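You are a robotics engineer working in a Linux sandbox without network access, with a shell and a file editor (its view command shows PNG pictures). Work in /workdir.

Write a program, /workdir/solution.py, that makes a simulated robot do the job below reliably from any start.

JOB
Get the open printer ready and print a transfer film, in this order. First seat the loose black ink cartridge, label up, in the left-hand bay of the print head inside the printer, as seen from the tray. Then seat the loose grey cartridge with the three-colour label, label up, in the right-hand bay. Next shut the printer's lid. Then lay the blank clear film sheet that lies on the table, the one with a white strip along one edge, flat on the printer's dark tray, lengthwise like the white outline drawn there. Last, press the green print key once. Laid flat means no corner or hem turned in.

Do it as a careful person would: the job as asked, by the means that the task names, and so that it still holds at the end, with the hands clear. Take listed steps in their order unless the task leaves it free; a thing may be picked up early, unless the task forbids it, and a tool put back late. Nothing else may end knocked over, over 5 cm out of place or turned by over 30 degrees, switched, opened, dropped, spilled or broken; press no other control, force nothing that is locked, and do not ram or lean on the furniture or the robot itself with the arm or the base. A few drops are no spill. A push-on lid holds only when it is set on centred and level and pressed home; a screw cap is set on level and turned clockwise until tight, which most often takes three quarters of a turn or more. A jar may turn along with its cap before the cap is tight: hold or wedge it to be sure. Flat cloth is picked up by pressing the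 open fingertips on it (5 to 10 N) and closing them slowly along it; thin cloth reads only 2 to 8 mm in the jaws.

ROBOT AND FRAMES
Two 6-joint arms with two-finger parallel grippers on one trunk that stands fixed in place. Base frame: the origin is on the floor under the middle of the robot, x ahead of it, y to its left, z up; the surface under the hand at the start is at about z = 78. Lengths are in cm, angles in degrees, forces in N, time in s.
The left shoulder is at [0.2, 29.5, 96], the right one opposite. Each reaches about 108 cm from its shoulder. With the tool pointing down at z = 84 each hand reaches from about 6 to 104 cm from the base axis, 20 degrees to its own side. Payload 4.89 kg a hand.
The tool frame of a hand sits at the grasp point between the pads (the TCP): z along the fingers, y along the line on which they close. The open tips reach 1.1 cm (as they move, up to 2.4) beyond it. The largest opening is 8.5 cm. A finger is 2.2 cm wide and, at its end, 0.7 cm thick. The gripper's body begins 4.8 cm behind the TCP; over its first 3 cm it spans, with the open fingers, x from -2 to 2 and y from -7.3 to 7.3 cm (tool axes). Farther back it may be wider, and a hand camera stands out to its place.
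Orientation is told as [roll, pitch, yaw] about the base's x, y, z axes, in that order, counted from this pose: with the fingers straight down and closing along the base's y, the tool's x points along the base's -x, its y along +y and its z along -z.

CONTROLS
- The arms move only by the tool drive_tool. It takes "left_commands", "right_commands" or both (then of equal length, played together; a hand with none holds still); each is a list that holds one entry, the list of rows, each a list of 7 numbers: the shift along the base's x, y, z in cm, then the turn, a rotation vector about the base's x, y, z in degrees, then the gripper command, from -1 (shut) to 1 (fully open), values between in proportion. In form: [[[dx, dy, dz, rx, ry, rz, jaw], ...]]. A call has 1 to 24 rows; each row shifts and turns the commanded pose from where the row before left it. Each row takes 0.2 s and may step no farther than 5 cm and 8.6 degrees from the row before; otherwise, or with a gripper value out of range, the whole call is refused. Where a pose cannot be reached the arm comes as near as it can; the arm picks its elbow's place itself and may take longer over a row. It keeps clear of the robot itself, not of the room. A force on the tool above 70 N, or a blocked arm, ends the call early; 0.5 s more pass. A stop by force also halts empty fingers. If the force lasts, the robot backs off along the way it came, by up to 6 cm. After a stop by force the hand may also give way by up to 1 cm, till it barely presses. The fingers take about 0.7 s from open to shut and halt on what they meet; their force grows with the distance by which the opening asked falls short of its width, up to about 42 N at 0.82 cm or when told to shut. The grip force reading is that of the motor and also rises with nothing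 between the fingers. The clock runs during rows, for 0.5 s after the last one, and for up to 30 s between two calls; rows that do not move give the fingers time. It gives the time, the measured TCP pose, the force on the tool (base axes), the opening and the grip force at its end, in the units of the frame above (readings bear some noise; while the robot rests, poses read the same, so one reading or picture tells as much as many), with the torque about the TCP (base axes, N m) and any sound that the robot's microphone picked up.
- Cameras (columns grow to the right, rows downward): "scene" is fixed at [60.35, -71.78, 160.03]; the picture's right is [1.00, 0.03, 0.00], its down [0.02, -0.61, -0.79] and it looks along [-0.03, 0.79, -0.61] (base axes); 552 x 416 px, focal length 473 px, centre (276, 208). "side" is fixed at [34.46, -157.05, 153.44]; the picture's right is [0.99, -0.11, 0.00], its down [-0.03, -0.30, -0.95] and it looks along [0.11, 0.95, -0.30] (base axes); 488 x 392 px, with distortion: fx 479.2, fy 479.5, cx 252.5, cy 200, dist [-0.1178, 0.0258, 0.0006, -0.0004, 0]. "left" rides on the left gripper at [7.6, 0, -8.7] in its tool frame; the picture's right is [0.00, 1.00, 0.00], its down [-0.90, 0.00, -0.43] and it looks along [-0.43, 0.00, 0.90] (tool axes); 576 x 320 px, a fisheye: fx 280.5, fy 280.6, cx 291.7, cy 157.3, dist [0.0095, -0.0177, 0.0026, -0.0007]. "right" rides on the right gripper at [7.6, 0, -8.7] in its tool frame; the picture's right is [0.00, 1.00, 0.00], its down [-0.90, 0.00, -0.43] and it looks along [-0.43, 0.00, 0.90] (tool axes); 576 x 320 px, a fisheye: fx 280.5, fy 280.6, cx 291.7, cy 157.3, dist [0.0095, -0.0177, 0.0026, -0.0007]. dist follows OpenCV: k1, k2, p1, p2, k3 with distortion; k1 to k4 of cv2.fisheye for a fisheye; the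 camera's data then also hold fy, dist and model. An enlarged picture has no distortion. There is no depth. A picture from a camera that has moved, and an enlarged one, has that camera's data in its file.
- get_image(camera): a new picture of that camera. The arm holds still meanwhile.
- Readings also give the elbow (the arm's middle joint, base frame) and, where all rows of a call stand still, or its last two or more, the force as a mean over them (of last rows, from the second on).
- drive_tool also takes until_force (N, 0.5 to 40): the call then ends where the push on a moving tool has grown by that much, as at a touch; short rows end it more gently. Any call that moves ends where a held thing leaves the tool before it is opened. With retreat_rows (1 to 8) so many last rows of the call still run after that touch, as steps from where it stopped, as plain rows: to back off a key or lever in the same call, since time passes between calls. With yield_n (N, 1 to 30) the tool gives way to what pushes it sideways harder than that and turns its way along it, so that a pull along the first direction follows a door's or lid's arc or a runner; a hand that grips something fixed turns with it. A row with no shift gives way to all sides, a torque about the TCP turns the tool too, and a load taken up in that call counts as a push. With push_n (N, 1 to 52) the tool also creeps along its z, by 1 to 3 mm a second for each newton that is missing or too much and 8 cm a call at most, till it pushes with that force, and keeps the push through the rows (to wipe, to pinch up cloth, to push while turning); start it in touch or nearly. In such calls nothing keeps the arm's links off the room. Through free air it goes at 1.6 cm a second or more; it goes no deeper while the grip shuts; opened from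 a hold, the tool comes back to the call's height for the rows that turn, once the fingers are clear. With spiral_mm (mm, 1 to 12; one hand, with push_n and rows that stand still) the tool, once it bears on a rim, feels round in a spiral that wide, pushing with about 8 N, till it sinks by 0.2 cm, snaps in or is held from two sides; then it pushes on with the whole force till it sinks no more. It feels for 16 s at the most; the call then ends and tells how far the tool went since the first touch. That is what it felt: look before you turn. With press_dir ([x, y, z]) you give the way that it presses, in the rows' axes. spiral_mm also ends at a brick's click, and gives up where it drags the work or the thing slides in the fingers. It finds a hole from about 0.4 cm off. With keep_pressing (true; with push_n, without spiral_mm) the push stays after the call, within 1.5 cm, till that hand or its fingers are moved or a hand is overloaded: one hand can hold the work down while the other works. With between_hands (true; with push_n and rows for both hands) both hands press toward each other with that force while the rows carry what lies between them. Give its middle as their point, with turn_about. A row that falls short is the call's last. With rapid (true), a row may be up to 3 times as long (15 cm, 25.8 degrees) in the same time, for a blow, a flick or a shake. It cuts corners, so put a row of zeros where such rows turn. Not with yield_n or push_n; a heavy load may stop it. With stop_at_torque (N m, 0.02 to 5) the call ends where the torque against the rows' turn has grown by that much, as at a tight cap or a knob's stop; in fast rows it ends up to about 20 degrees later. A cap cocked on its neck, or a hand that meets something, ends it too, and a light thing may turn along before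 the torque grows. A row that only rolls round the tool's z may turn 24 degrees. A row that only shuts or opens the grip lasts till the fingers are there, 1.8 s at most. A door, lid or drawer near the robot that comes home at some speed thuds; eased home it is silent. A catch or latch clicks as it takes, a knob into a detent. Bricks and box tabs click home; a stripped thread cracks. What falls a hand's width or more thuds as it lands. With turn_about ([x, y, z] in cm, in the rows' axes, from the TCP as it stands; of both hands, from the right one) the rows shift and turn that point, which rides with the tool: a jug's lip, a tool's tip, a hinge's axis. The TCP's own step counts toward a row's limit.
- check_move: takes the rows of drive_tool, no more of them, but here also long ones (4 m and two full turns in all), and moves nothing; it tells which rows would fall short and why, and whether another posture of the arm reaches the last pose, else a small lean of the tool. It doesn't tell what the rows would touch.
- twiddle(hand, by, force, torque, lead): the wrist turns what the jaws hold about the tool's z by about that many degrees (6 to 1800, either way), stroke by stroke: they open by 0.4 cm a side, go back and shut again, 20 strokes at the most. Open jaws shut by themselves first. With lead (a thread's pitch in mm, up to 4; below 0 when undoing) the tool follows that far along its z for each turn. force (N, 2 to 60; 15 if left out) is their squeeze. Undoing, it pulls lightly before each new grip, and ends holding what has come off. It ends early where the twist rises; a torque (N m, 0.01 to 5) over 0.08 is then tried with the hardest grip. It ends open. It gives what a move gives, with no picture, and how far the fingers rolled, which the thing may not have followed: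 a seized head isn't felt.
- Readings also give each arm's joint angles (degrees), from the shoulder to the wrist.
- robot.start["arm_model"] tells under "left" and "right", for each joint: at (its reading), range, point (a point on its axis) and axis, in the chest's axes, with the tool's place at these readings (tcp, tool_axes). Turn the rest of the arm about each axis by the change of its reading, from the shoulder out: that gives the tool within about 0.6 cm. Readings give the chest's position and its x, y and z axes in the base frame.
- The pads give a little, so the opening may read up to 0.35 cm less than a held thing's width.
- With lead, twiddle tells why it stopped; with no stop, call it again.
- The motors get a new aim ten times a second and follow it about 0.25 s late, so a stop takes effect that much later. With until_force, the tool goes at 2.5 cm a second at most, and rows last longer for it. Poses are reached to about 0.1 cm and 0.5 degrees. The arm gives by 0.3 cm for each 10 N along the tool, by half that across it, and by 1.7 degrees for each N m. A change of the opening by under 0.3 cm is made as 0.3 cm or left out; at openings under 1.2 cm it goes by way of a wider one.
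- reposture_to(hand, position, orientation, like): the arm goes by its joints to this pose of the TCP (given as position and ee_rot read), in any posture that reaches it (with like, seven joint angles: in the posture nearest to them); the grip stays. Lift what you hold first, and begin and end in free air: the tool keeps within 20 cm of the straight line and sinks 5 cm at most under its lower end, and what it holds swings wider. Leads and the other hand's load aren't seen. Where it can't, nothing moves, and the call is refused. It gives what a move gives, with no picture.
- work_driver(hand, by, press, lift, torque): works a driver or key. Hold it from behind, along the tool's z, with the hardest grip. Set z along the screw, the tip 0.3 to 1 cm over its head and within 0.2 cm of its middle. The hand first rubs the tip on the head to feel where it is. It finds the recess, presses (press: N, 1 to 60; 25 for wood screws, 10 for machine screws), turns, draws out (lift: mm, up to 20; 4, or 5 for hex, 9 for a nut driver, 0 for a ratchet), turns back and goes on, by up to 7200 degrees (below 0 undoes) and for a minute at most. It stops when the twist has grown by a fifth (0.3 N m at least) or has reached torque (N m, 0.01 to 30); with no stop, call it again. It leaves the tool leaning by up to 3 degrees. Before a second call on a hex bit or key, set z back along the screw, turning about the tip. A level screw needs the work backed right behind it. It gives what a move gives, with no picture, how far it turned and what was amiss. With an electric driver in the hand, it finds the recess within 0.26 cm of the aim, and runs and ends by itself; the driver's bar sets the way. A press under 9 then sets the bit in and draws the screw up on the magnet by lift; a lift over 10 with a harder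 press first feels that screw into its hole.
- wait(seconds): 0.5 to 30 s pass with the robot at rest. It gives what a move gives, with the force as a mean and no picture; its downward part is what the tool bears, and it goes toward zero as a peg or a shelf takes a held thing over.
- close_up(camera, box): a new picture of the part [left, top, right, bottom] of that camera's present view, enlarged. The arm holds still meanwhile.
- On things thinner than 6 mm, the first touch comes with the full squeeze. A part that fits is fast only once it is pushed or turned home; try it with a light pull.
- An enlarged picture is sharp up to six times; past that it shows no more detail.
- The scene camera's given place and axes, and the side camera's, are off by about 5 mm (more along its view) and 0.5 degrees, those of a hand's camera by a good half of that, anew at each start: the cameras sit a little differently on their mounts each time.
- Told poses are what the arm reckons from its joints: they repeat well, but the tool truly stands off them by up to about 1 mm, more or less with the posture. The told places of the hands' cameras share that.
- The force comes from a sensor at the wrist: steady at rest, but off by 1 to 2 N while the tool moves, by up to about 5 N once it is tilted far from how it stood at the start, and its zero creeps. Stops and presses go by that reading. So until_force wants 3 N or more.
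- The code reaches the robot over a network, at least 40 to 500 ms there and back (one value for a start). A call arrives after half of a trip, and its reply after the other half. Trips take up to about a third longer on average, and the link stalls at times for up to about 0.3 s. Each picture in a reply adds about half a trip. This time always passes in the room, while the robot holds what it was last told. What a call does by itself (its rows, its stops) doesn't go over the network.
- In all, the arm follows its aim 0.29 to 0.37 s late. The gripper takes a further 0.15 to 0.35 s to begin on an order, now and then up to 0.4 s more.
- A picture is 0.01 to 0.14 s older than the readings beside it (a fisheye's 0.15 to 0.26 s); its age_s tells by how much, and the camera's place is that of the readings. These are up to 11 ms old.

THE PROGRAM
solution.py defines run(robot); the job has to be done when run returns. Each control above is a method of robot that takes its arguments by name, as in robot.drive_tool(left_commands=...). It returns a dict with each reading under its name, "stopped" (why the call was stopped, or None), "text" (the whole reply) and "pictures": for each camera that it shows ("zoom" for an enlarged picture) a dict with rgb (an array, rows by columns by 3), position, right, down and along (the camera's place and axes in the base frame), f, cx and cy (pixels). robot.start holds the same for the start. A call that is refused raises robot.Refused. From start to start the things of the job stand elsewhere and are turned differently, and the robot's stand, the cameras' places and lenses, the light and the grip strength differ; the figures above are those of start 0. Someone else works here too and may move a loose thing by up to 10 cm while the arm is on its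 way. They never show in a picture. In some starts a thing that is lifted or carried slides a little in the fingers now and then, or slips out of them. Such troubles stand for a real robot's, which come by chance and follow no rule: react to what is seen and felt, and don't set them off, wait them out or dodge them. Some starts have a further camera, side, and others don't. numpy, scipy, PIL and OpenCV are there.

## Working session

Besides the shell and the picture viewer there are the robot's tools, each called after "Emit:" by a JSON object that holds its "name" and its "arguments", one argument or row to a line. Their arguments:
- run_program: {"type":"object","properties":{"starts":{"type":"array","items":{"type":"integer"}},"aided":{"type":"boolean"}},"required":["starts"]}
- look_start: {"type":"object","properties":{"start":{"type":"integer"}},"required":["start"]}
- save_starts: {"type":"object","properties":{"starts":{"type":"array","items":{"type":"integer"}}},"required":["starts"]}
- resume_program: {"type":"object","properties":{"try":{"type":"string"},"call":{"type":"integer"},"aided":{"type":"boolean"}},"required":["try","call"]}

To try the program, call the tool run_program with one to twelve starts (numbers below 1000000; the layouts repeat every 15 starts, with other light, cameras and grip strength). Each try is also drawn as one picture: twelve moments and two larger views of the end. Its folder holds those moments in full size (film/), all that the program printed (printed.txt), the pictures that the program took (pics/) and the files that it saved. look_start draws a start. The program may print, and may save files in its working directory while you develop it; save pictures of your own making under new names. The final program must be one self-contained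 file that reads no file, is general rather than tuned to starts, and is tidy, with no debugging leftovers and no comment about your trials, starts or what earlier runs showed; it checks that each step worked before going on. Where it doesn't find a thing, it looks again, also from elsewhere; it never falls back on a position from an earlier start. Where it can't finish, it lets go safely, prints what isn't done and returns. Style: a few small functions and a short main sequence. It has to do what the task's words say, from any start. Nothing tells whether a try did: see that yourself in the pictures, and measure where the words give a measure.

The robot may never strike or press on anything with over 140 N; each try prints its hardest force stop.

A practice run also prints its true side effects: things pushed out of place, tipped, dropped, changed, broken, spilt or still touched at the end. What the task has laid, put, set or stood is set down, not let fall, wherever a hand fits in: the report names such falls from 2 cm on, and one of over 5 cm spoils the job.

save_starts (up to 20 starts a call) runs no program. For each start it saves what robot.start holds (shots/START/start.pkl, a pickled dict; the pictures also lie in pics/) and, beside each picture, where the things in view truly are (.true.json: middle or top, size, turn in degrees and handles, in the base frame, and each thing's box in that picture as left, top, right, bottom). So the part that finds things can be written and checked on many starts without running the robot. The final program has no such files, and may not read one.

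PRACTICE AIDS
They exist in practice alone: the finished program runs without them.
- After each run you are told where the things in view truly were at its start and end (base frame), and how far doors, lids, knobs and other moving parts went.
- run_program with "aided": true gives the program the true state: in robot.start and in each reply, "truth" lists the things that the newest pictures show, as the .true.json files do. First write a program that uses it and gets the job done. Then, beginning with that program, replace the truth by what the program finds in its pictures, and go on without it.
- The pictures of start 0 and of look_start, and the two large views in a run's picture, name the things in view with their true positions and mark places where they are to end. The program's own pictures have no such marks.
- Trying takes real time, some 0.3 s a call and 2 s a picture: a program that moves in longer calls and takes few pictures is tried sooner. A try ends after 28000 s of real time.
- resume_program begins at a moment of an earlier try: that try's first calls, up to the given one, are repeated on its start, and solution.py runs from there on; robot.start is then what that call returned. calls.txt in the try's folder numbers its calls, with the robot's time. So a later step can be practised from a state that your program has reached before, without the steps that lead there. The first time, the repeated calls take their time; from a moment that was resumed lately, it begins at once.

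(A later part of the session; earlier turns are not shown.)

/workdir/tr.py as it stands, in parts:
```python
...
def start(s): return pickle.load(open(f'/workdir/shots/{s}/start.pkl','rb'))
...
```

View /workdir/v/all_left.png

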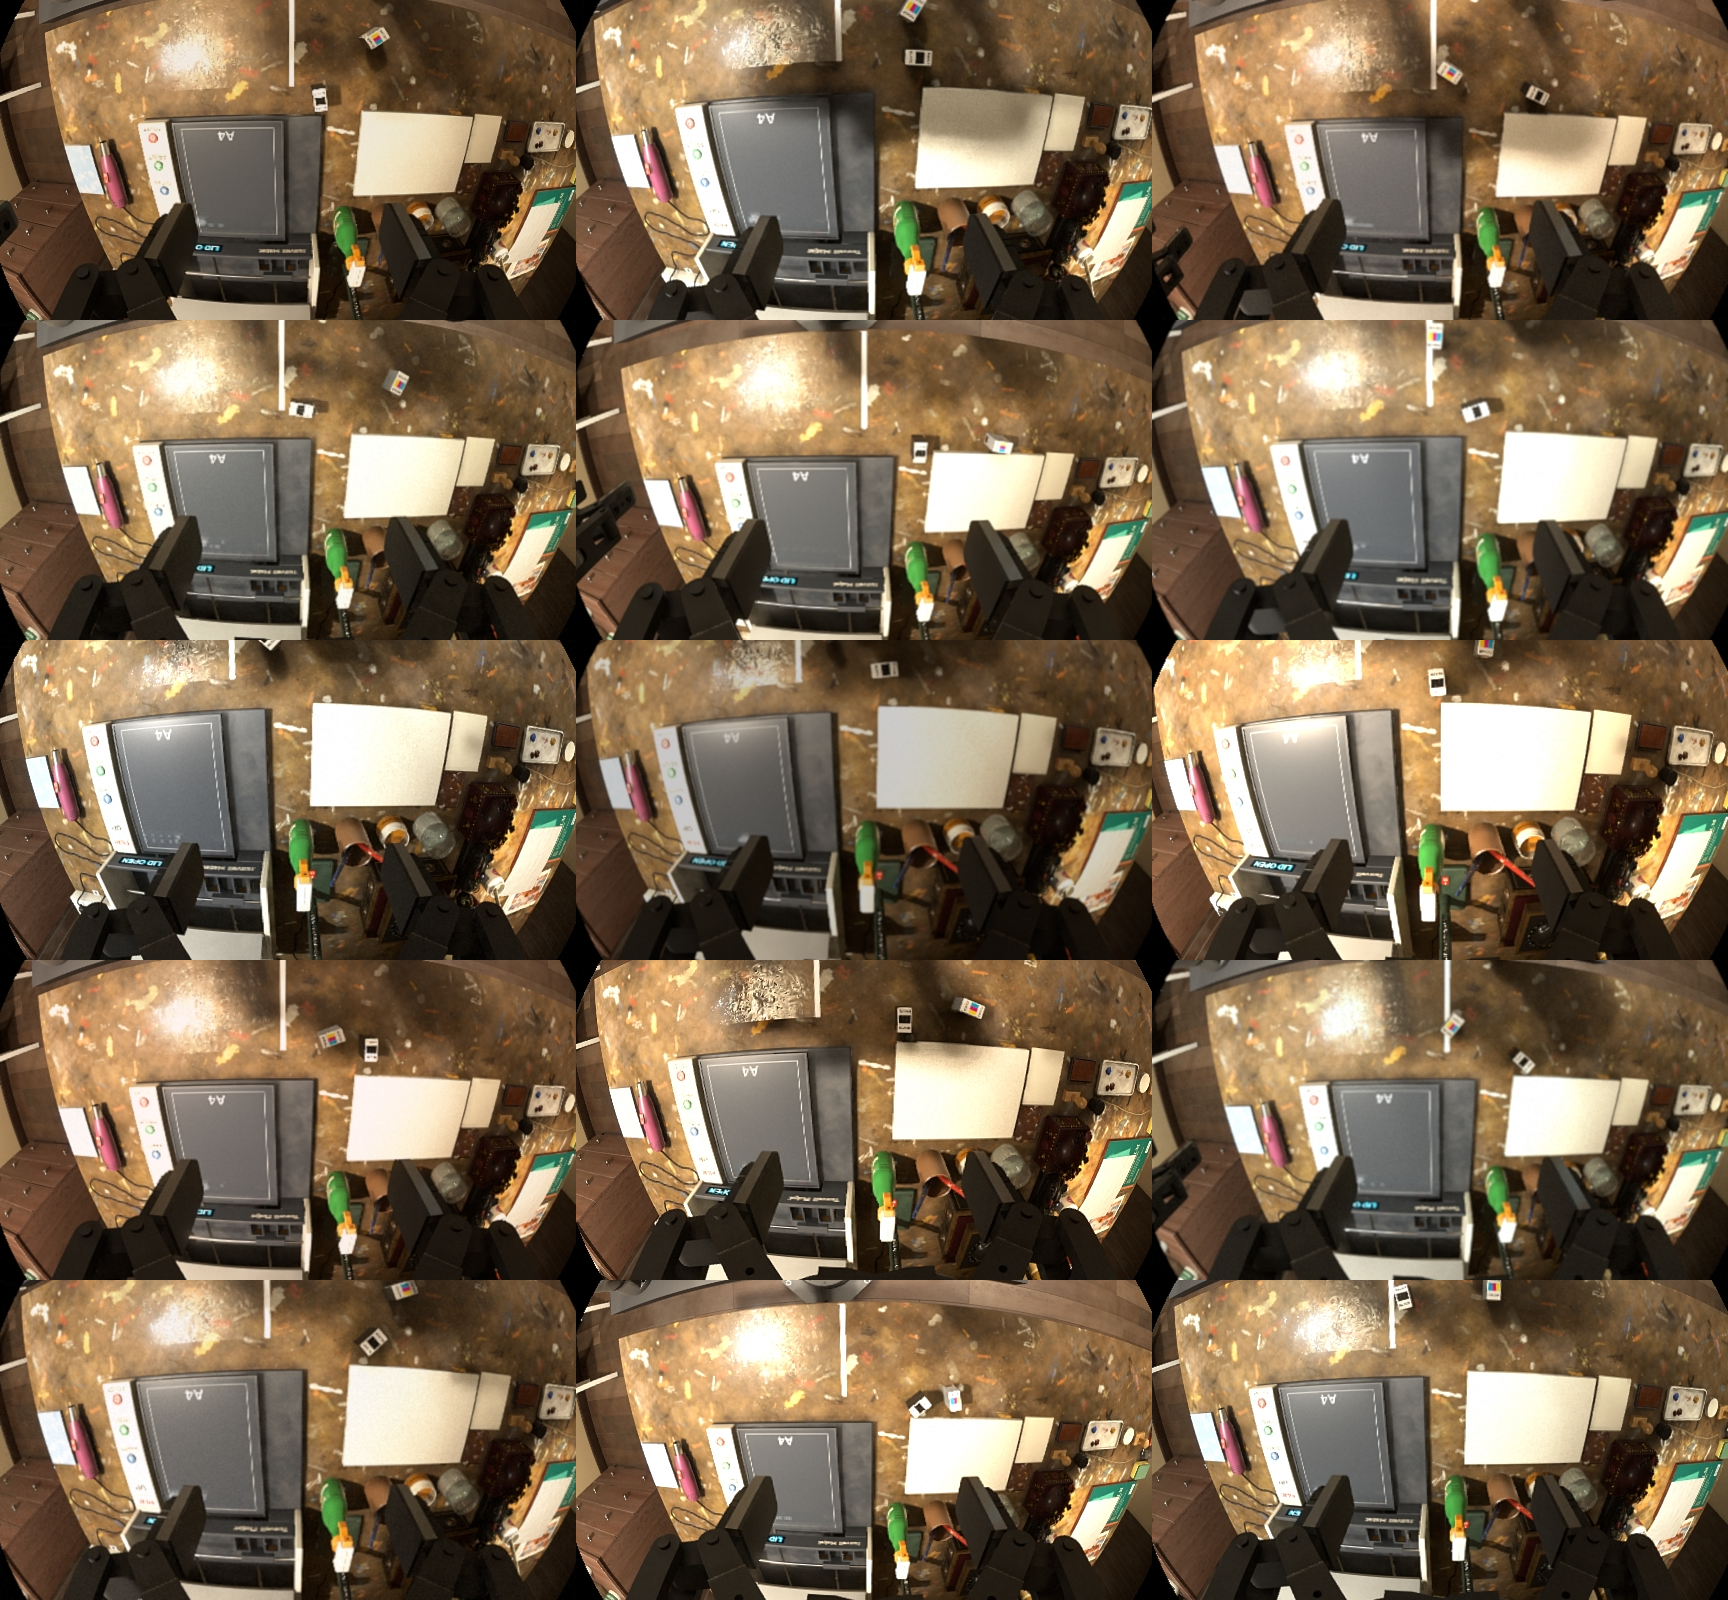

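View /workdir/v/all_scene.png

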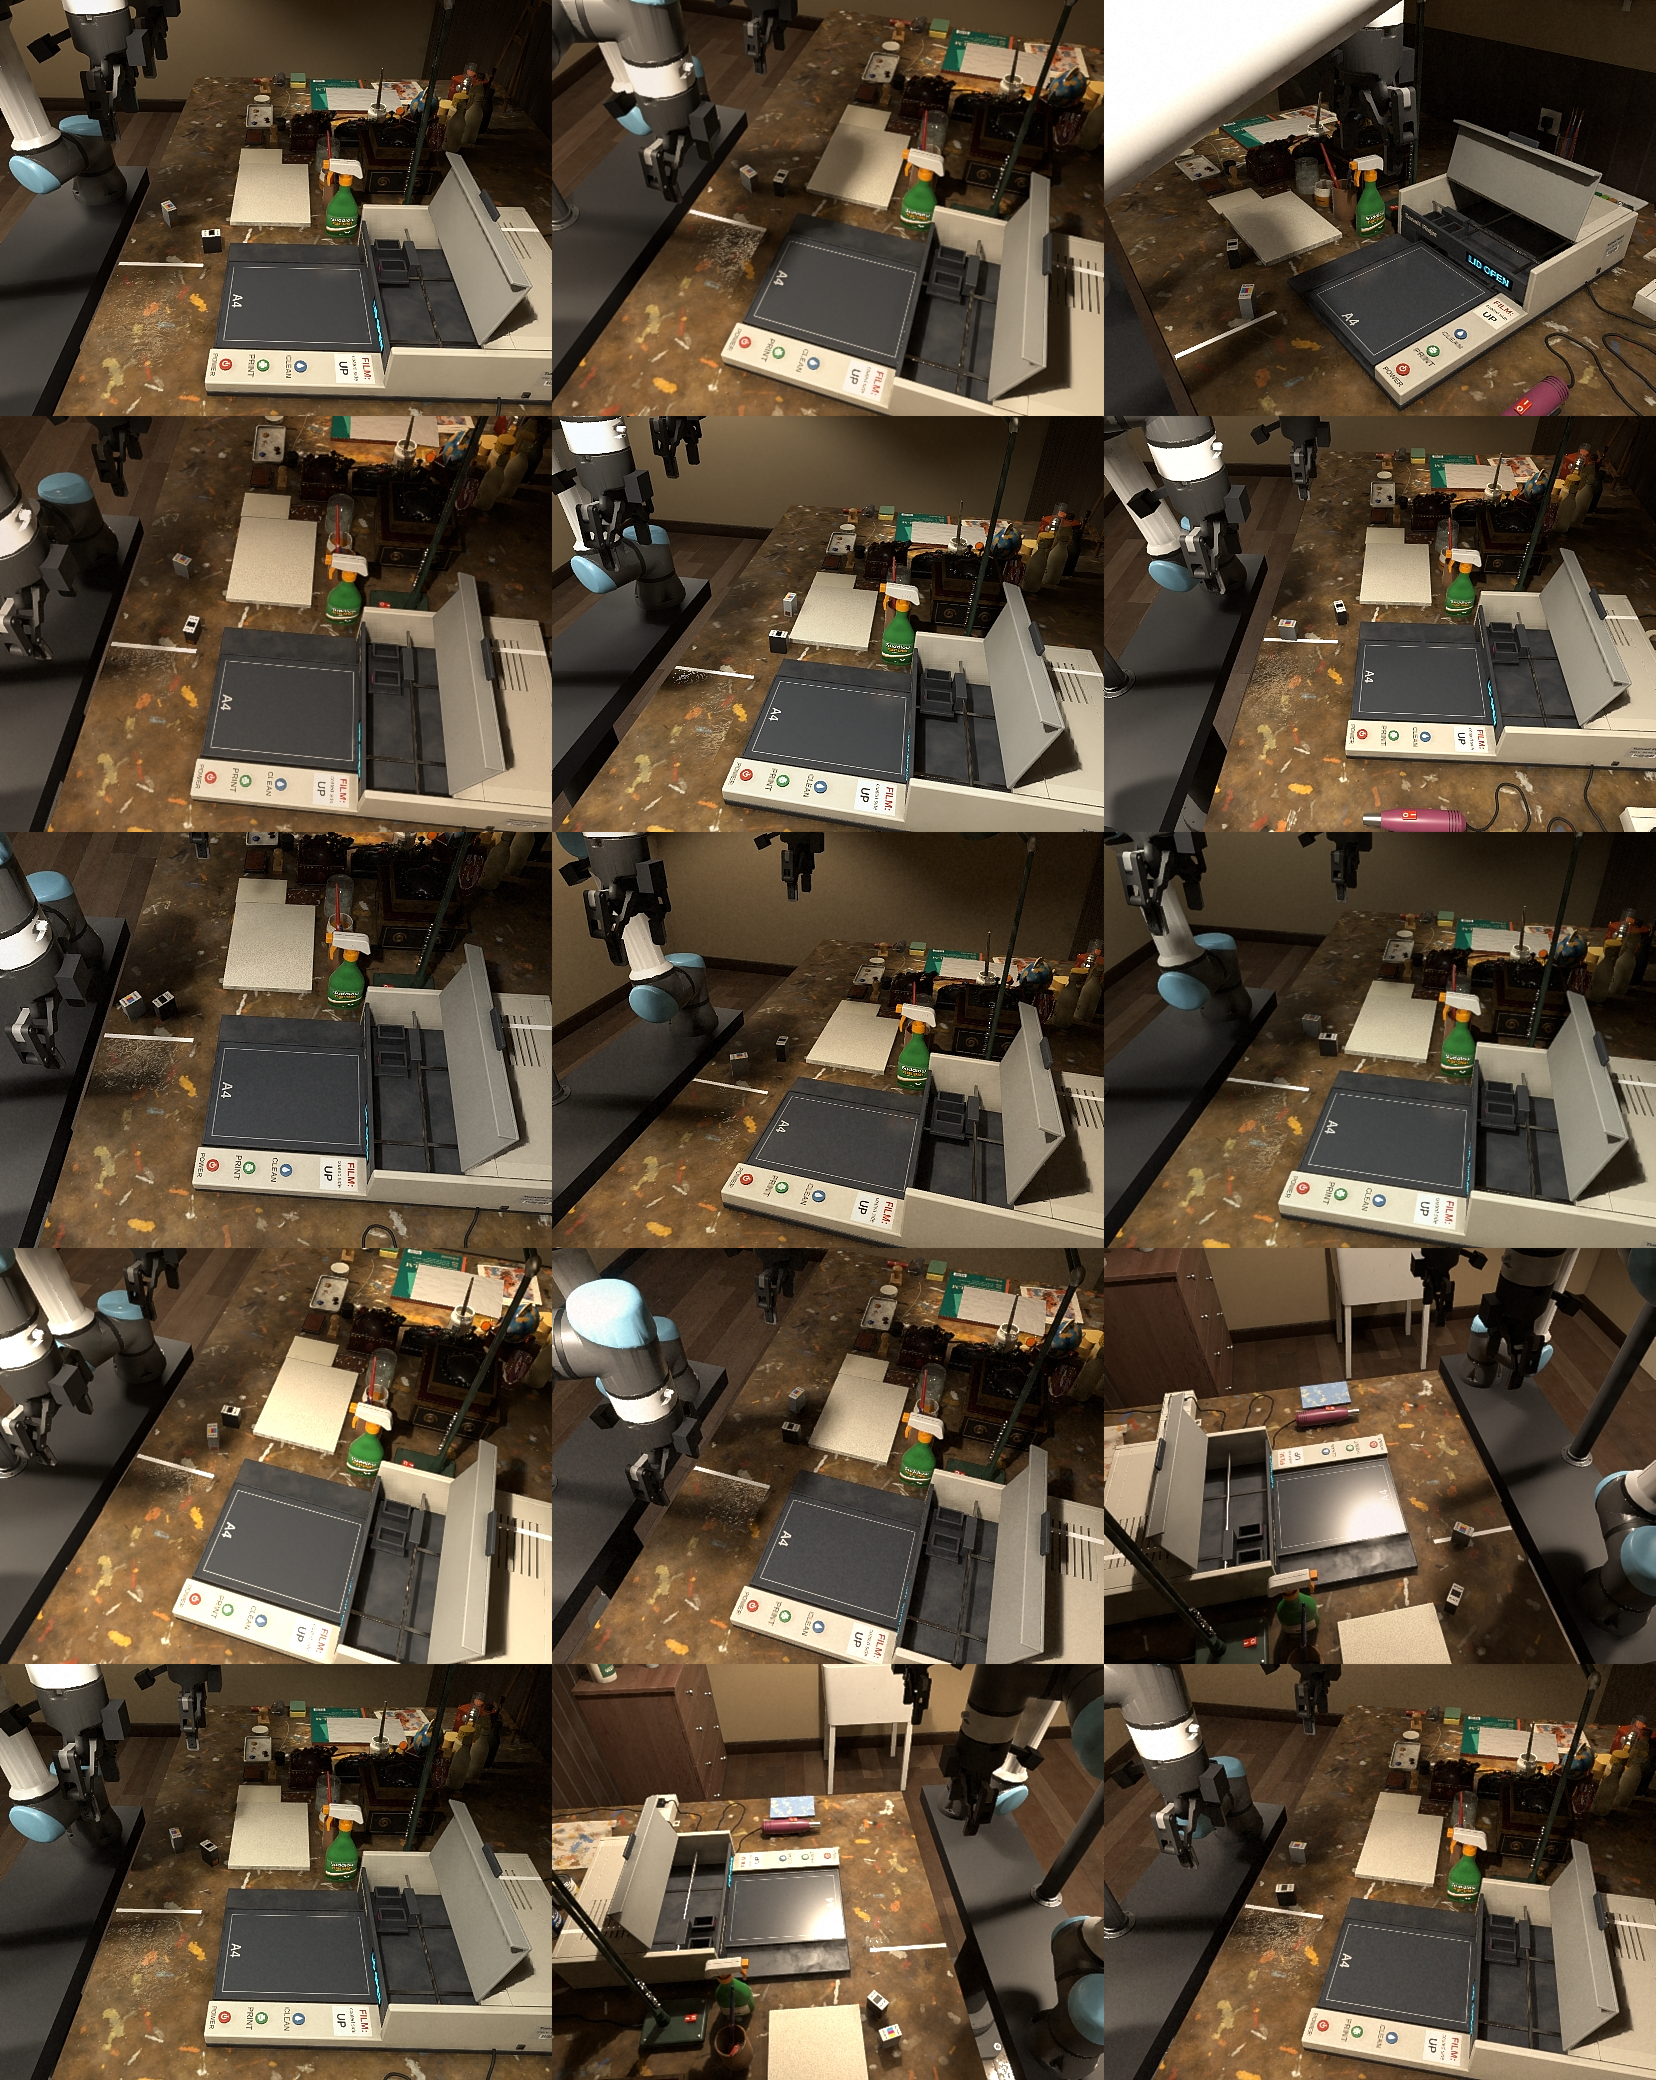

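```bash
cd /workdir; cat > lib.py <<'E'
import numpy as np, cv2
from scipy.spatial.transform import Rotation as Rot
from PIL import Image
DOWN = np.diag([-1.0, 1.0, -1.0])
def rpy(r=0,p=0,y=0): return Rot.from_euler('xyz',[r,p,y],degrees=True)
class Arm:
    def __init__(s, robot, side):
        s.robot=robot; s.side=side; s.last=robot.start
        s.jaw=float(np.clip(robot.start[side+'_width']/8.5*2-1,-1,1))
        if robot.start[side+'_gripper_force']>5: s.jaw=-1.0
    @property
    def pos(s): return np.array(s.last[s.side+'_position'],float)
    @property
    def rot(s): return rpy(*s.last[s.side+'_ee_rot'])
    @property
    def force(s): return np.array(s.last[s.side+'_ft_force'],float)
    @property
    def width(s): return s.last[s.side+'_width']
    def show(s,tag=''):
        L=s.last;k=s.side
        print(tag,k,'t',L['t'],L[k+'_position'],L[k+'_ee_rot'],'F',L[k+'_ft_force'],'T',L[k+'_wrist_torque'],'w',L[k+'_width'],L[k+'_gripper_force'],'stop',L['stopped'],[l for l in L['text'].split('\n') if 'sound' in l or 'note' in l])
    def drive(s,rows,**kw):
        s.last=s.robot.drive_tool(**{s.side+'_commands':[[list(map(float,r)) for r in rows]]},**kw)
        s.jaw=rows[-1][6]
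        return s.last
    def go(s,p=None,R=None,jaw=None,step=4.0,turn=8.0,tag='go',**kw):
        d=np.zeros(3) if p is None else np.array(p,float)-s.pos
        v=np.zeros(3) if R is None else (R*s.rot.inv()).as_rotvec(degrees=True)
        n=max(1,int(np.ceil(max(np.linalg.norm(d)/step,np.linalg.norm(v)/turn))))
        j=s.jaw if jaw is None else jaw
        rows=[[*(d/n),*(v/n),j]]*n
        for i in range(0,n,24):
            s.drive(rows[i:i+24],**kw)
            if s.last['stopped']: break
        s.show(tag)
        return s.last
    def grip(s,w,n=1):
        s.drive([[0,0,0,0,0,0,float(np.clip(w/8.5*2-1,-1,1))]]*n); s.show('grip')
def W(w): return float(np.clip(w/8.5*2-1,-1,1))
import pickle
def snap(robot,cam,name,box=None):
    r=robot.get_image(camera=cam) if box is None else robot.close_up(camera=cam,box=box)
    p=r['pictures'][cam if box is None else 'zoom']
    Image.fromarray(p['rgb']).save(name+'.png'); pickle.dump(p,open(name+'.pkl','wb'))
    return p
E
cat > mk.sh <<'E'
#!/bin/bash
cat /workdir/lib.py "$1" > /workdir/solution.py
E
chmod +x mk.sh
cat > e1.py <<'E'
def run(robot):
    L=Arm(robot,'left'); R=Arm(robot,'right')
    r=L.go([42.1,19,100],rpy())
    print(r['text']); print(r.keys())
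    snap(robot,'left','a1')
    snap(robot,'left','a1z',[220,80,380,220])
    L.go([29,30,92],rpy())
    snap(robot,'left','a2')
    snap(robot,'left','a2z',[200,100,400,260])
    L.go([60,10,110],rpy())
    snap(robot,'left','a3')
    L.go([84.8,9.5,110],rpy())
    snap(robot,'left','a4')
    L.go([84.8,9.5,102],rpy())
    snap(robot,'left','a5')
    snap(robot,'left','a5z',[180,60,400,220])
    snap(robot,'scene','s1',[340,140,552,400])
    snap(robot,'side','s2',[300,140,480,310])
    snap(robot,'side','s3',[80,200,260,392])
    snap(robot,'scene','s4',[140,180,240,280])
    L.go([84.8,9.5,115],rpy())
    L.go([40,20,115],rpy())
    R.go([30,-5,105],rpy(0,15,0))
    snap(robot,'right','b1')
E
./mk.sh e1.py
```

```text
(no output)
```

Emit:
{"name": "run_program", "arguments": {
  "starts": [0]
}}

```text
start 0: the program ran to its end; ended at 25 s after 21 calls; force stops 0; side effects: none; picture: runs/002_start0/film.png
truly, at the start (base frame, cm): black ink cartridge middle [42.1, 19.0, 80.9], turned -81.0 degrees; black cartridge bay top [84.8, 13.0, 84.0], turned -90.0 degrees; colour ink cartridge middle [29.2, 29.9, 80.9], turned -144.0 degrees; colour cartridge bay top [84.8, 6.0, 84.0], turned -90.0 degrees; printer lid middle [96.0, -1.0, 101.8], turned to 105.0 degrees (shut 0.0, open 105.0); blank film middle [30.0, -1.0, 78.0], its own corners [[40.5, -15.9, 78.0], [19.5, -15.9, 78.0], [19.5, 13.8, 78.0], [40.5, 13.8, 78.0]], 100% lying open; printer tray top [63.5, -1.0, 81.5], turned -90.0 degrees; print key middle [57.0, -18.3, 83.1], slid to -0.0 (shut 0.0, open 0.2)
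truly, at the end (base frame, cm): black ink cartridge middle [42.1, 19.0, 80.9], turned -81.0 degrees; black cartridge bay top [84.8, 13.0, 84.0], turned -90.0 degrees; colour ink cartridge middle [29.2, 29.9, 80.9], turned -144.0 degrees; colour cartridge bay top [84.8, 6.0, 84.0], turned -90.0 degrees; printer lid middle [96.0, -1.0, 101.8], turned to 105.0 degrees (shut 0.0, open 105.0); blank film middle [30.0, -1.0, 78.0], its own corners [[40.5, -15.9, 78.0], [19.5, -15.9, 78.0], [19.5, 13.8, 78.0], [40.5, 13.8, 78.0]], 100% lying open; printer tray top [63.5, -1.0, 81.5], turned -90.0 degrees; print key middle [57.0, -18.3, 83.1], slid to -0.0 (shut 0.0, open 0.2); power key middle [50.0, -18.3, 83.1], slid to -0.0 (shut 0.0, open 0.2); plant spray bottle trigger middle [71.4, 27.0, 96.0], turned to -0.0 degrees (shut 0.0, open 20.0); printer tray middle [63.5, -1.0, 81.1], slid to 0.0 (shut 0.0, open 34.8); clean key middle [64.0, -18.3, 83.1], slid to -0.0 (shut 0.0, open 0.2)
truly, parts that move: printer lid turns from 0 (shut) to 105 (open) degrees: 105 at the start, 105 to 105 on the way, 105 at the end; print key slides from 0 (shut) to 2 (open) mm: -0 at the start, -0 to -0 on the way, -0 at the end; plant spray bottle trigger turns from 0 (shut) to 20 (open) degrees: -0 at the start, -0 to -0 on the way, -0 at the end; printer tray slides from 0 (shut) to 348 (open) mm: 0 at the start, 0 to 0 on the way, 0 at the end; power key slides from 0 (shut) to 2 (open) mm: -0 at the start, -0 to -0 on the way, -0 at the end; print head slides from 0 (shut) to 210 (open) mm: 0 at the start, 0 to 0 on the way, 0 at the end; clean key slides from 0 (shut) to 2 (open) mm: -0 at the start, -0 to -0 on the way, -0 at the end; lamp arm turns from 0 (shut) to 80 (open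) degrees: 0 at the start, 0 to 0 on the way, 0 at the end
go left t 2.4 [42.1, 19.03, 100.06] [0.0, 0.0, 0.0] F [0.0, 0.0, 1.0] T [-0.01, 0.0, 0.02] w 8.52 0.1 stop None []
t: 2.4
left_position: [42.1, 19.03, 100.06]
left_ee_rot: [0.0, 0.0, 0.0]
left_ft_force: [0.0, 0.0, 1.0]
left_wrist_torque: [-0.01, 0.0, 0.02]
left_width: 8.52
left_gripper_force: 0.1
left_joint angles: [14.2, -8.2, 0.0, 118.8, 110.6, 90.0, 14.2]
left_elbow: [0.01, 42.8, 138.1]
right_position: [37.33, -10.79, 129.71]
right_ee_rot: [0.0, 0.0, -0.1]
right_ft_force: [-0.1, -0.1, -0.2]
right_wrist_torque: [0.0, -0.01, 0.0]
right_width: 8.52
right_gripper_force: 0.1
right_joint angles: [27.2, -5.2, 0.0, 71.8, 66.6, 90.0, 27.3]
right_elbow: [2.3, -43.1, 138.31]
left joints allow a turn about the tool's z of: [190.0, -160.0]
chest position: [0.01, -0.02, 95.99]
chest axes: [[1.0, 0.0, 0.0], [0.0, 1.0, 0.0], [0.0, 0.0, 1.0]]
dict_keys(['stopped', 'text', 't', 'left_position', 'left_ee_rot', 'left_ft_force', 'left_wrist_torque', 'left_width', 'left_gripper_force', 'left_joint angles', 'left_elbow', 'right_position', 'right_ee_rot', 'right_ft_force', 'right_wrist_torque', 'right_width', 'right_gripper_force', 'right_joint angles', 'right_elbow', "left joints allow a turn about the tool's z of", 'chest position', 'chest axes', 'pictures'])
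go left t 5.3 [28.97, 30.0, 91.91] [-0.1, -0.2, 0.0] F [-0.2, -0.1, 0.3] T [0.04, -0.02, 0.01] w 8.52 0.1 stop None []
go left t 9.5 [60.01, 9.91, 110.02] [0.2, 0.1, 0.0] F [0.4, 0.3, 0.6] T [-0.04, 0.07, -0.01] w 8.52 0.0 stop None []
go left t 12.2 [82.85, 9.62, 109.87] [-0.2, 0.0, 0.0] F [-0.5, -0.4, 1.0] T [0.05, -0.06, 0.01] w 8.52 0.0 stop None []
go left t 14.2 [84.72, 9.49, 102.04] [0.0, 0.1, 0.0] F [0.0, -0.4, 0.5] T [0.05, 0.01, 0.02] w 8.52 0.0 stop None []
go left t 18.4 [84.74, 9.51, 106.66] [-0.2, -0.4, 0.0] F [-0.5, -0.1, 0.1] T [0.01, -0.07, -0.01] w 8.52 0.0 stop None []
go left t 22.0 [39.9, 19.96, 115.01] [0.2, -0.1, 0.0] F [-0.5, 0.0, 0.4] T [0.01, -0.07, -0.01] w 8.52 0.0 stop None []
go right t 24.4 [29.92, -4.92, 104.95] [0.0, 14.9, 0.1] F [0.0, 0.7, 0.2] T [-0.09, -0.01, 0.04] w 8.52 0.1 stop None []
```

```bash
cd /workdir; ls runs/002_start0 runs/002_start0/*/; cat runs/002_start0/calls.txt | cut -c1-200; cat > mont.py <<'E'
import sys
from PIL import Image
import numpy as np
def mont(files,out,cols=2,w=None):
    ims=[Image.open(f).convert('RGB') for f in files]
    if w: ims=[i.resize((w,int(i.height*w/i.width)),Image.LANCZOS) for i in ims]
    W=max(i.width for i in ims);H=max(i.height for i in ims)
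    rows=(len(ims)+cols-1)//cols
    M=Image.new('RGB',(W*cols,H*rows))
    for k,i in enumerate(ims): M.paste(i,((k%cols)*W,(k//cols)*H))
    M.save(out)
if __name__=='__main__':
    mont(sys.argv[4:],sys.argv[1],int(sys.argv[2]),int(sys.argv[3]))
E
cd runs/002_start0; python3 -c "
from PIL import Image
import glob
for f in sorted(glob.glob('**/*.png',recursive=True)): print(f,Image.open(f).size)"
```

```text
runs/002_start0:
a1.pkl
a1.png
a1z.pkl
a1z.png
a2.pkl
a2.png
a2z.pkl
a2z.png
a3.pkl
a3.png
a4.pkl
a4.png
a5.pkl
a5.png
a5z.pkl
a5z.png
b1.pkl
b1.png
calls.txt
film
film.png
pics
printed.txt
s1.pkl
s1.png
s2.pkl
s2.png
s3.pkl
s3.png
s4.pkl
s4.png
solution.py

runs/002_start0/film/:
00_0s.png
01_0s.png
02_5s.png
03_5s.png
04_12s.png
05_12s.png
06_18s.png
07_18s.png
08_24s.png
09_24s.png
10_25s.png
11_25s.png

runs/002_start0/pics/:
000_left.json
000_left.png
000_right.json
000_right.png
000_scene.json
000_scene.png
000_side.json
000_side.png
002_left.json
002_left.png
003_zoom.json
003_zoom.png
006_left.json
006_left.png
007_zoom.json
007_zoom.png
009_left.json
009_left.png
012_left.json
012_left.png
014_left.json
014_left.png
015_zoom.json
015_zoom.png
016_zoom.json
016_zoom.png
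017_zoom.json
017_zoom.png
018_zoom.json
018_zoom.png
019_zoom.json
019_zoom.png
025_right.json
025_right.png
1 2.4 s drive_tool
2 2.7 s get_image
3 3.1 s close_up
4 5.3 s drive_tool
5 5.6 s get_image
6 6.0 s close_up
7 9.5 s drive_tool
8 9.7 s get_image
9 12.2 s drive_tool
10 12.5 s get_image
11 14.2 s drive_tool
12 14.4 s get_image
13 14.9 s close_up
14 15.4 s close_up
15 15.9 s close_up
16 16.3 s close_up
17 16.8 s close_up
18 18.4 s drive_tool
19 22.0 s drive_tool
20 24.4 s drive_tool
21 24.6 s get_image
a1.png (576, 320)
a1z.png (576, 576)
a2.png (576, 320)
a2z.png (576, 576)
a3.png (576, 320)
a4.png (576, 320)
a5.png (576, 320)
a5z.png (576, 576)
b1.png (576, 320)
film.png (1280, 1000)
film/00_0s.png (640, 400)
film/01_0s.png (640, 400)
film/02_5s.png (640, 400)
film/03_5s.png (640, 400)
film/04_12s.png (640, 400)
film/05_12s.png (640, 400)
film/06_18s.png (640, 400)
film/07_18s.png (640, 400)
film/08_24s.png (640, 400)
film/09_24s.png (640, 400)
film/10_25s.png (640, 400)
film/11_25s.png (640, 400)
pics/000_left.png (576, 320)
pics/000_right.png (576, 320)
pics/000_scene.png (552, 416)
pics/000_side.png (488, 392)
pics/002_left.png (576, 320)
pics/003_zoom.png (576, 576)
pics/006_left.png (576, 320)
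pics/007_zoom.png (576, 576)
pics/009_left.png (576, 320)
pics/012_left.png (576, 320)
pics/014_left.png (576, 320)
pics/015_zoom.png (576, 576)
pics/016_zoom.png (552, 416)
pics/017_zoom.png (488, 392)
pics/018_zoom.png (488, 392)
pics/019_zoom.png (552, 416)
pics/025_right.png (576, 320)
s1.png (552, 416)
s2.png (488, 392)
s3.png (488, 392)
s4.png (552, 416)
```

```bash
cd /workdir/runs/002_start0; python3 ../../mont.py ../../v/m1.png 2 800 a1.png a2.png a3.png a4.png a5.png b1.png;  python3 ../../mont.py ../../v/m2.png 3 560 a1z.png a2z.png a5z.png s1.png s2.png s3.png
```

```text
(no output)
```

View /workdir/v/m1.png

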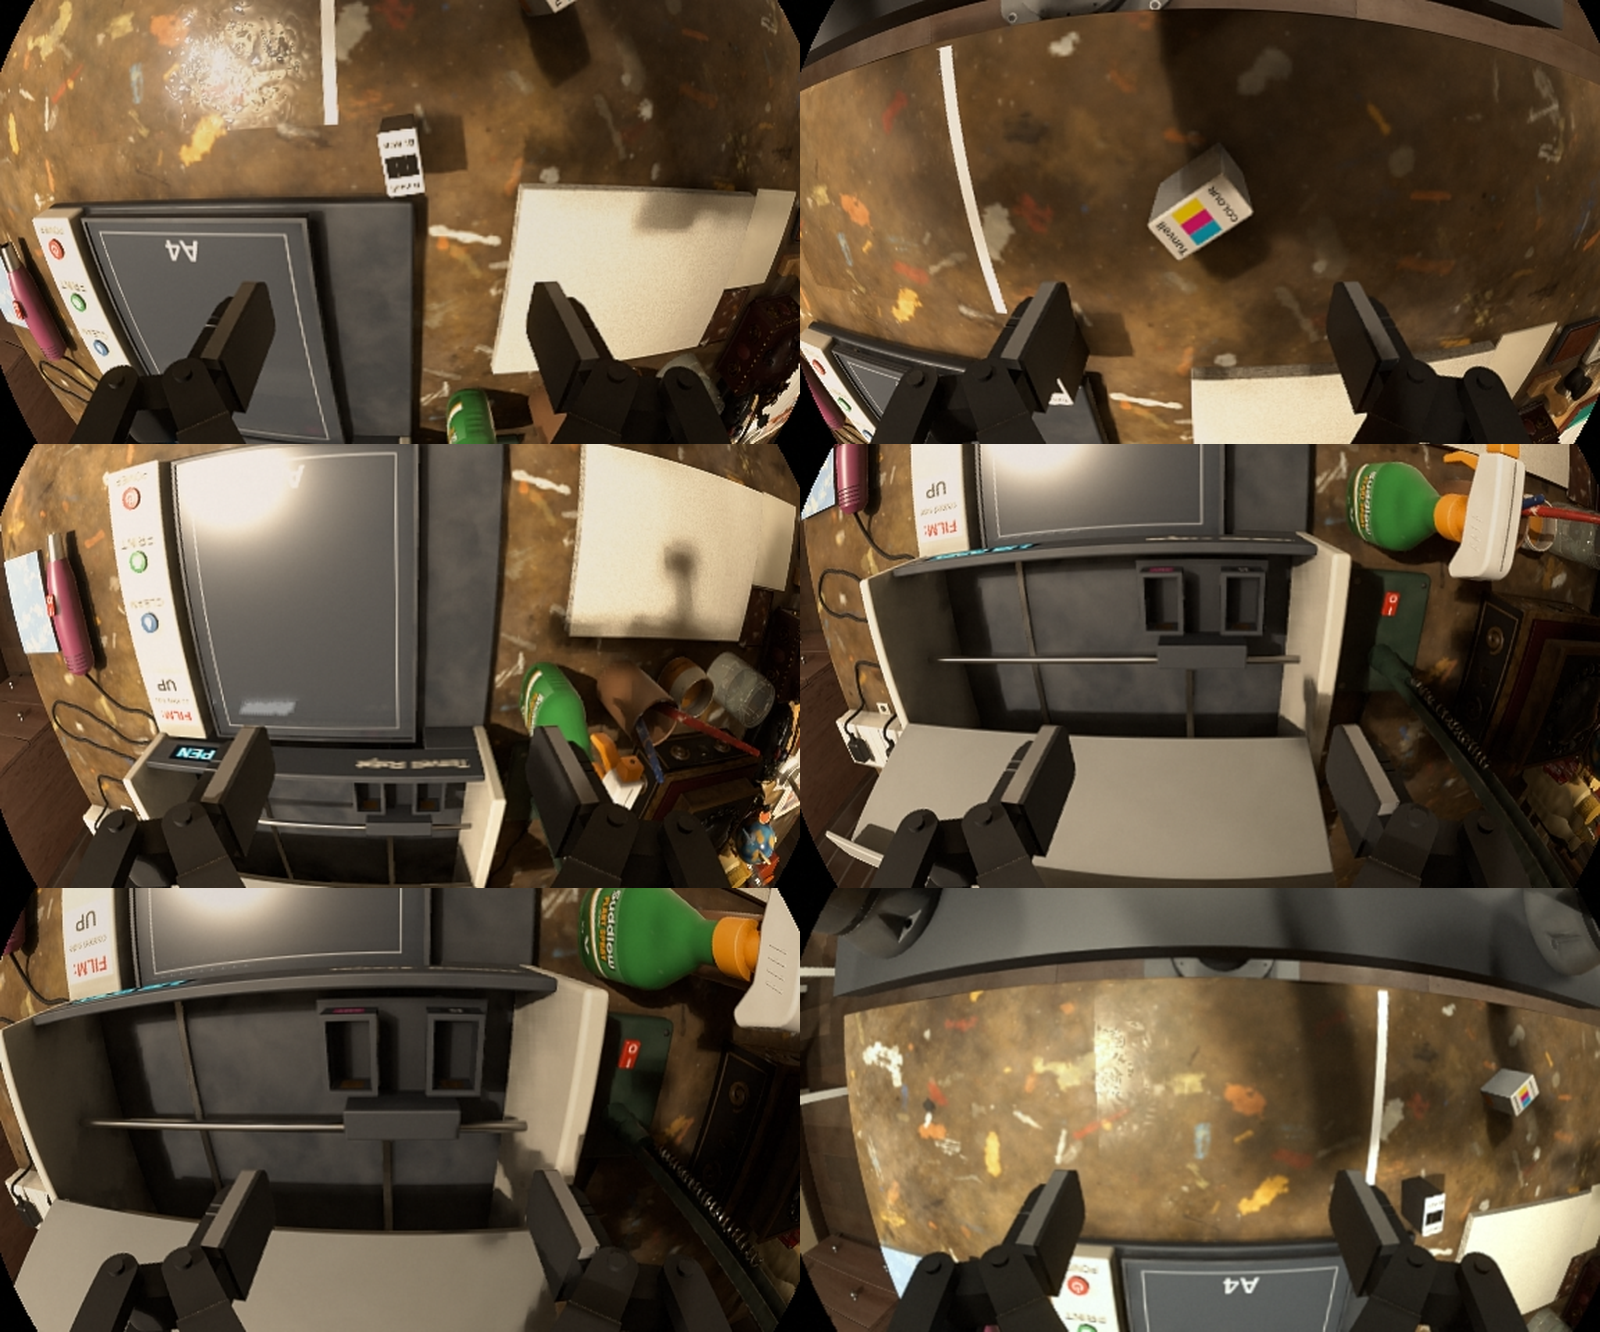

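View /workdir/v/m2.png

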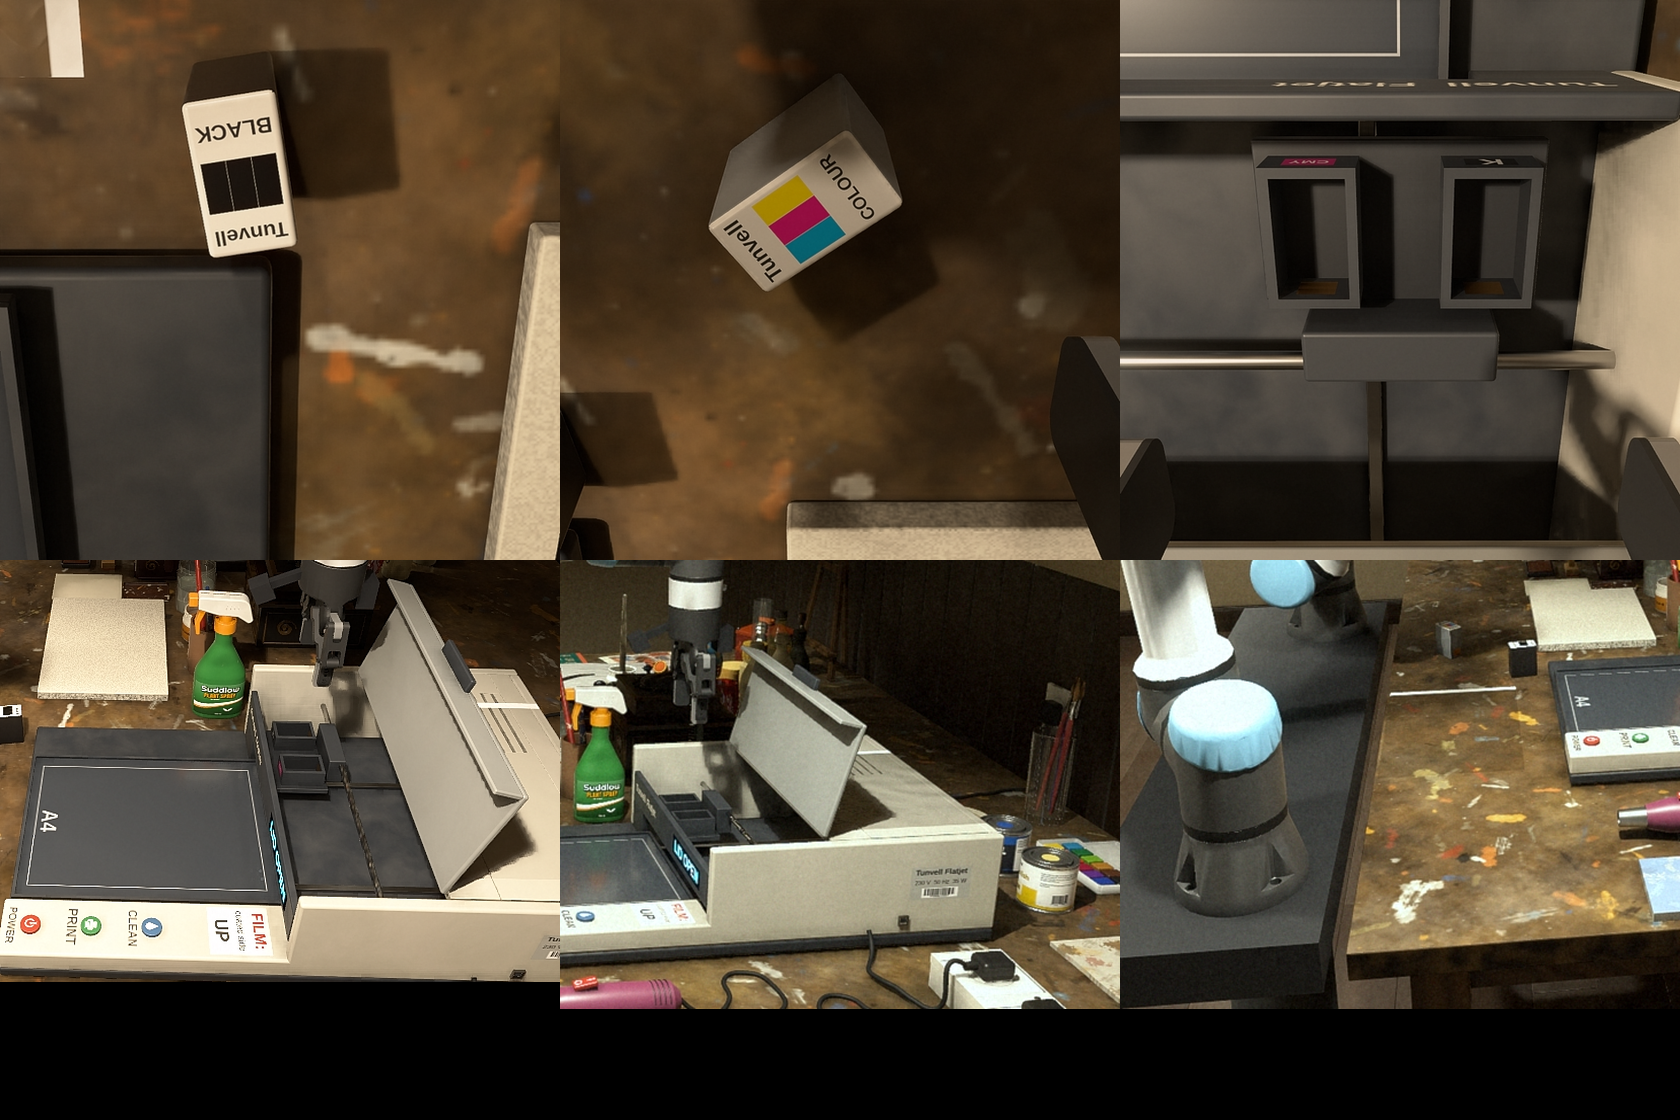

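View /workdir/runs/002_start0/film.png

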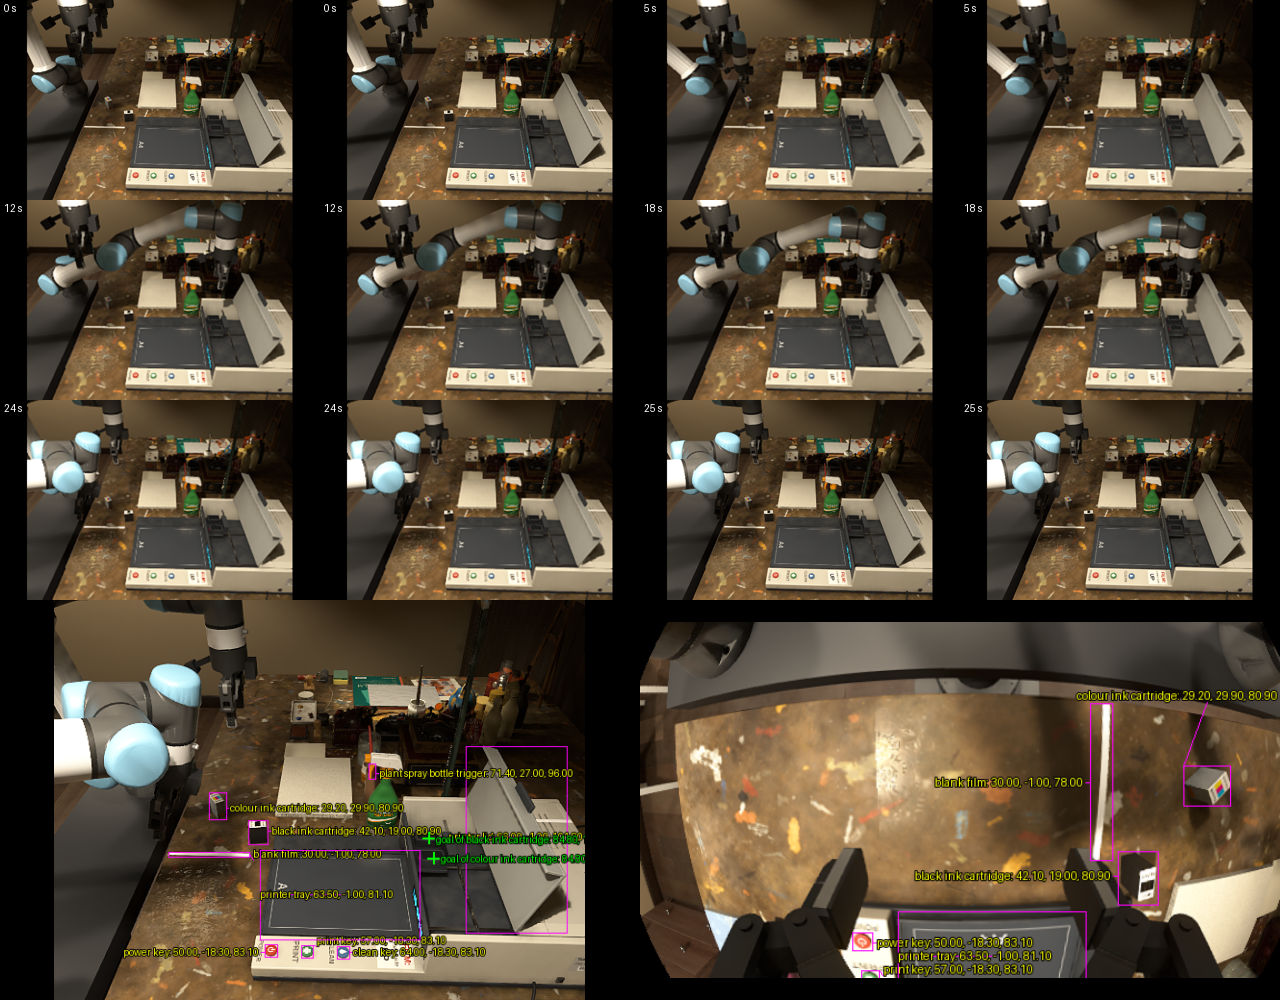

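```bash
cd /workdir; cat > e2.py <<'E'
def film(r):
    for t in r.get('truth',[]) if isinstance(r.get('truth'),list) else r.get('truth',{}).get('things',[]):
        if 'film' in t['name']: print('   FILM',{k:t[k] for k in t if k not in('name','box')})
def look(robot,name):
    r=robot.close_up(camera='scene',box=[60,180,400,416]); Image.fromarray(r['pictures']['zoom']['rgb']).save(name+'.png'); film(r)
def run(robot):
    R=Arm(robot,'right')
    R.go([30,-9,84],rpy(),jaw=W(5))
    R.go([30,-9,80.8],rpy())
    R.go([30,-9,77],until_force=4,step=0.3)
    snap(robot,'right','c0')
    R.drive([[0,0,0,0,0,0,W(5)]]*3,push_n=7); R.show()
    R.drive([[0,0,0,0,0,0,W(w)] for w in np.linspace(5,0,16)]+[[0,0,0,0,0,0,-1]]*3,push_n=7); R.show(); print(R.last['text'])
    snap(robot,'right','c1'); look(robot,'d1')
    R.go(R.pos+[0,0,5],step=1)
    snap(robot,'right','c2'); look(robot,'d2')
    R.go(R.pos+[0,5,10],step=1)
    snap(robot,'right','c3'); look(robot,'d3')
    R.go(R.pos+[0,5,12],step=1)
    snap(robot,'right','c4'); look(robot,'d4')
    snap(robot,'side','d5',[100,130,330,330])
E
./mk.sh e2.py
```

```text
(no output)
```

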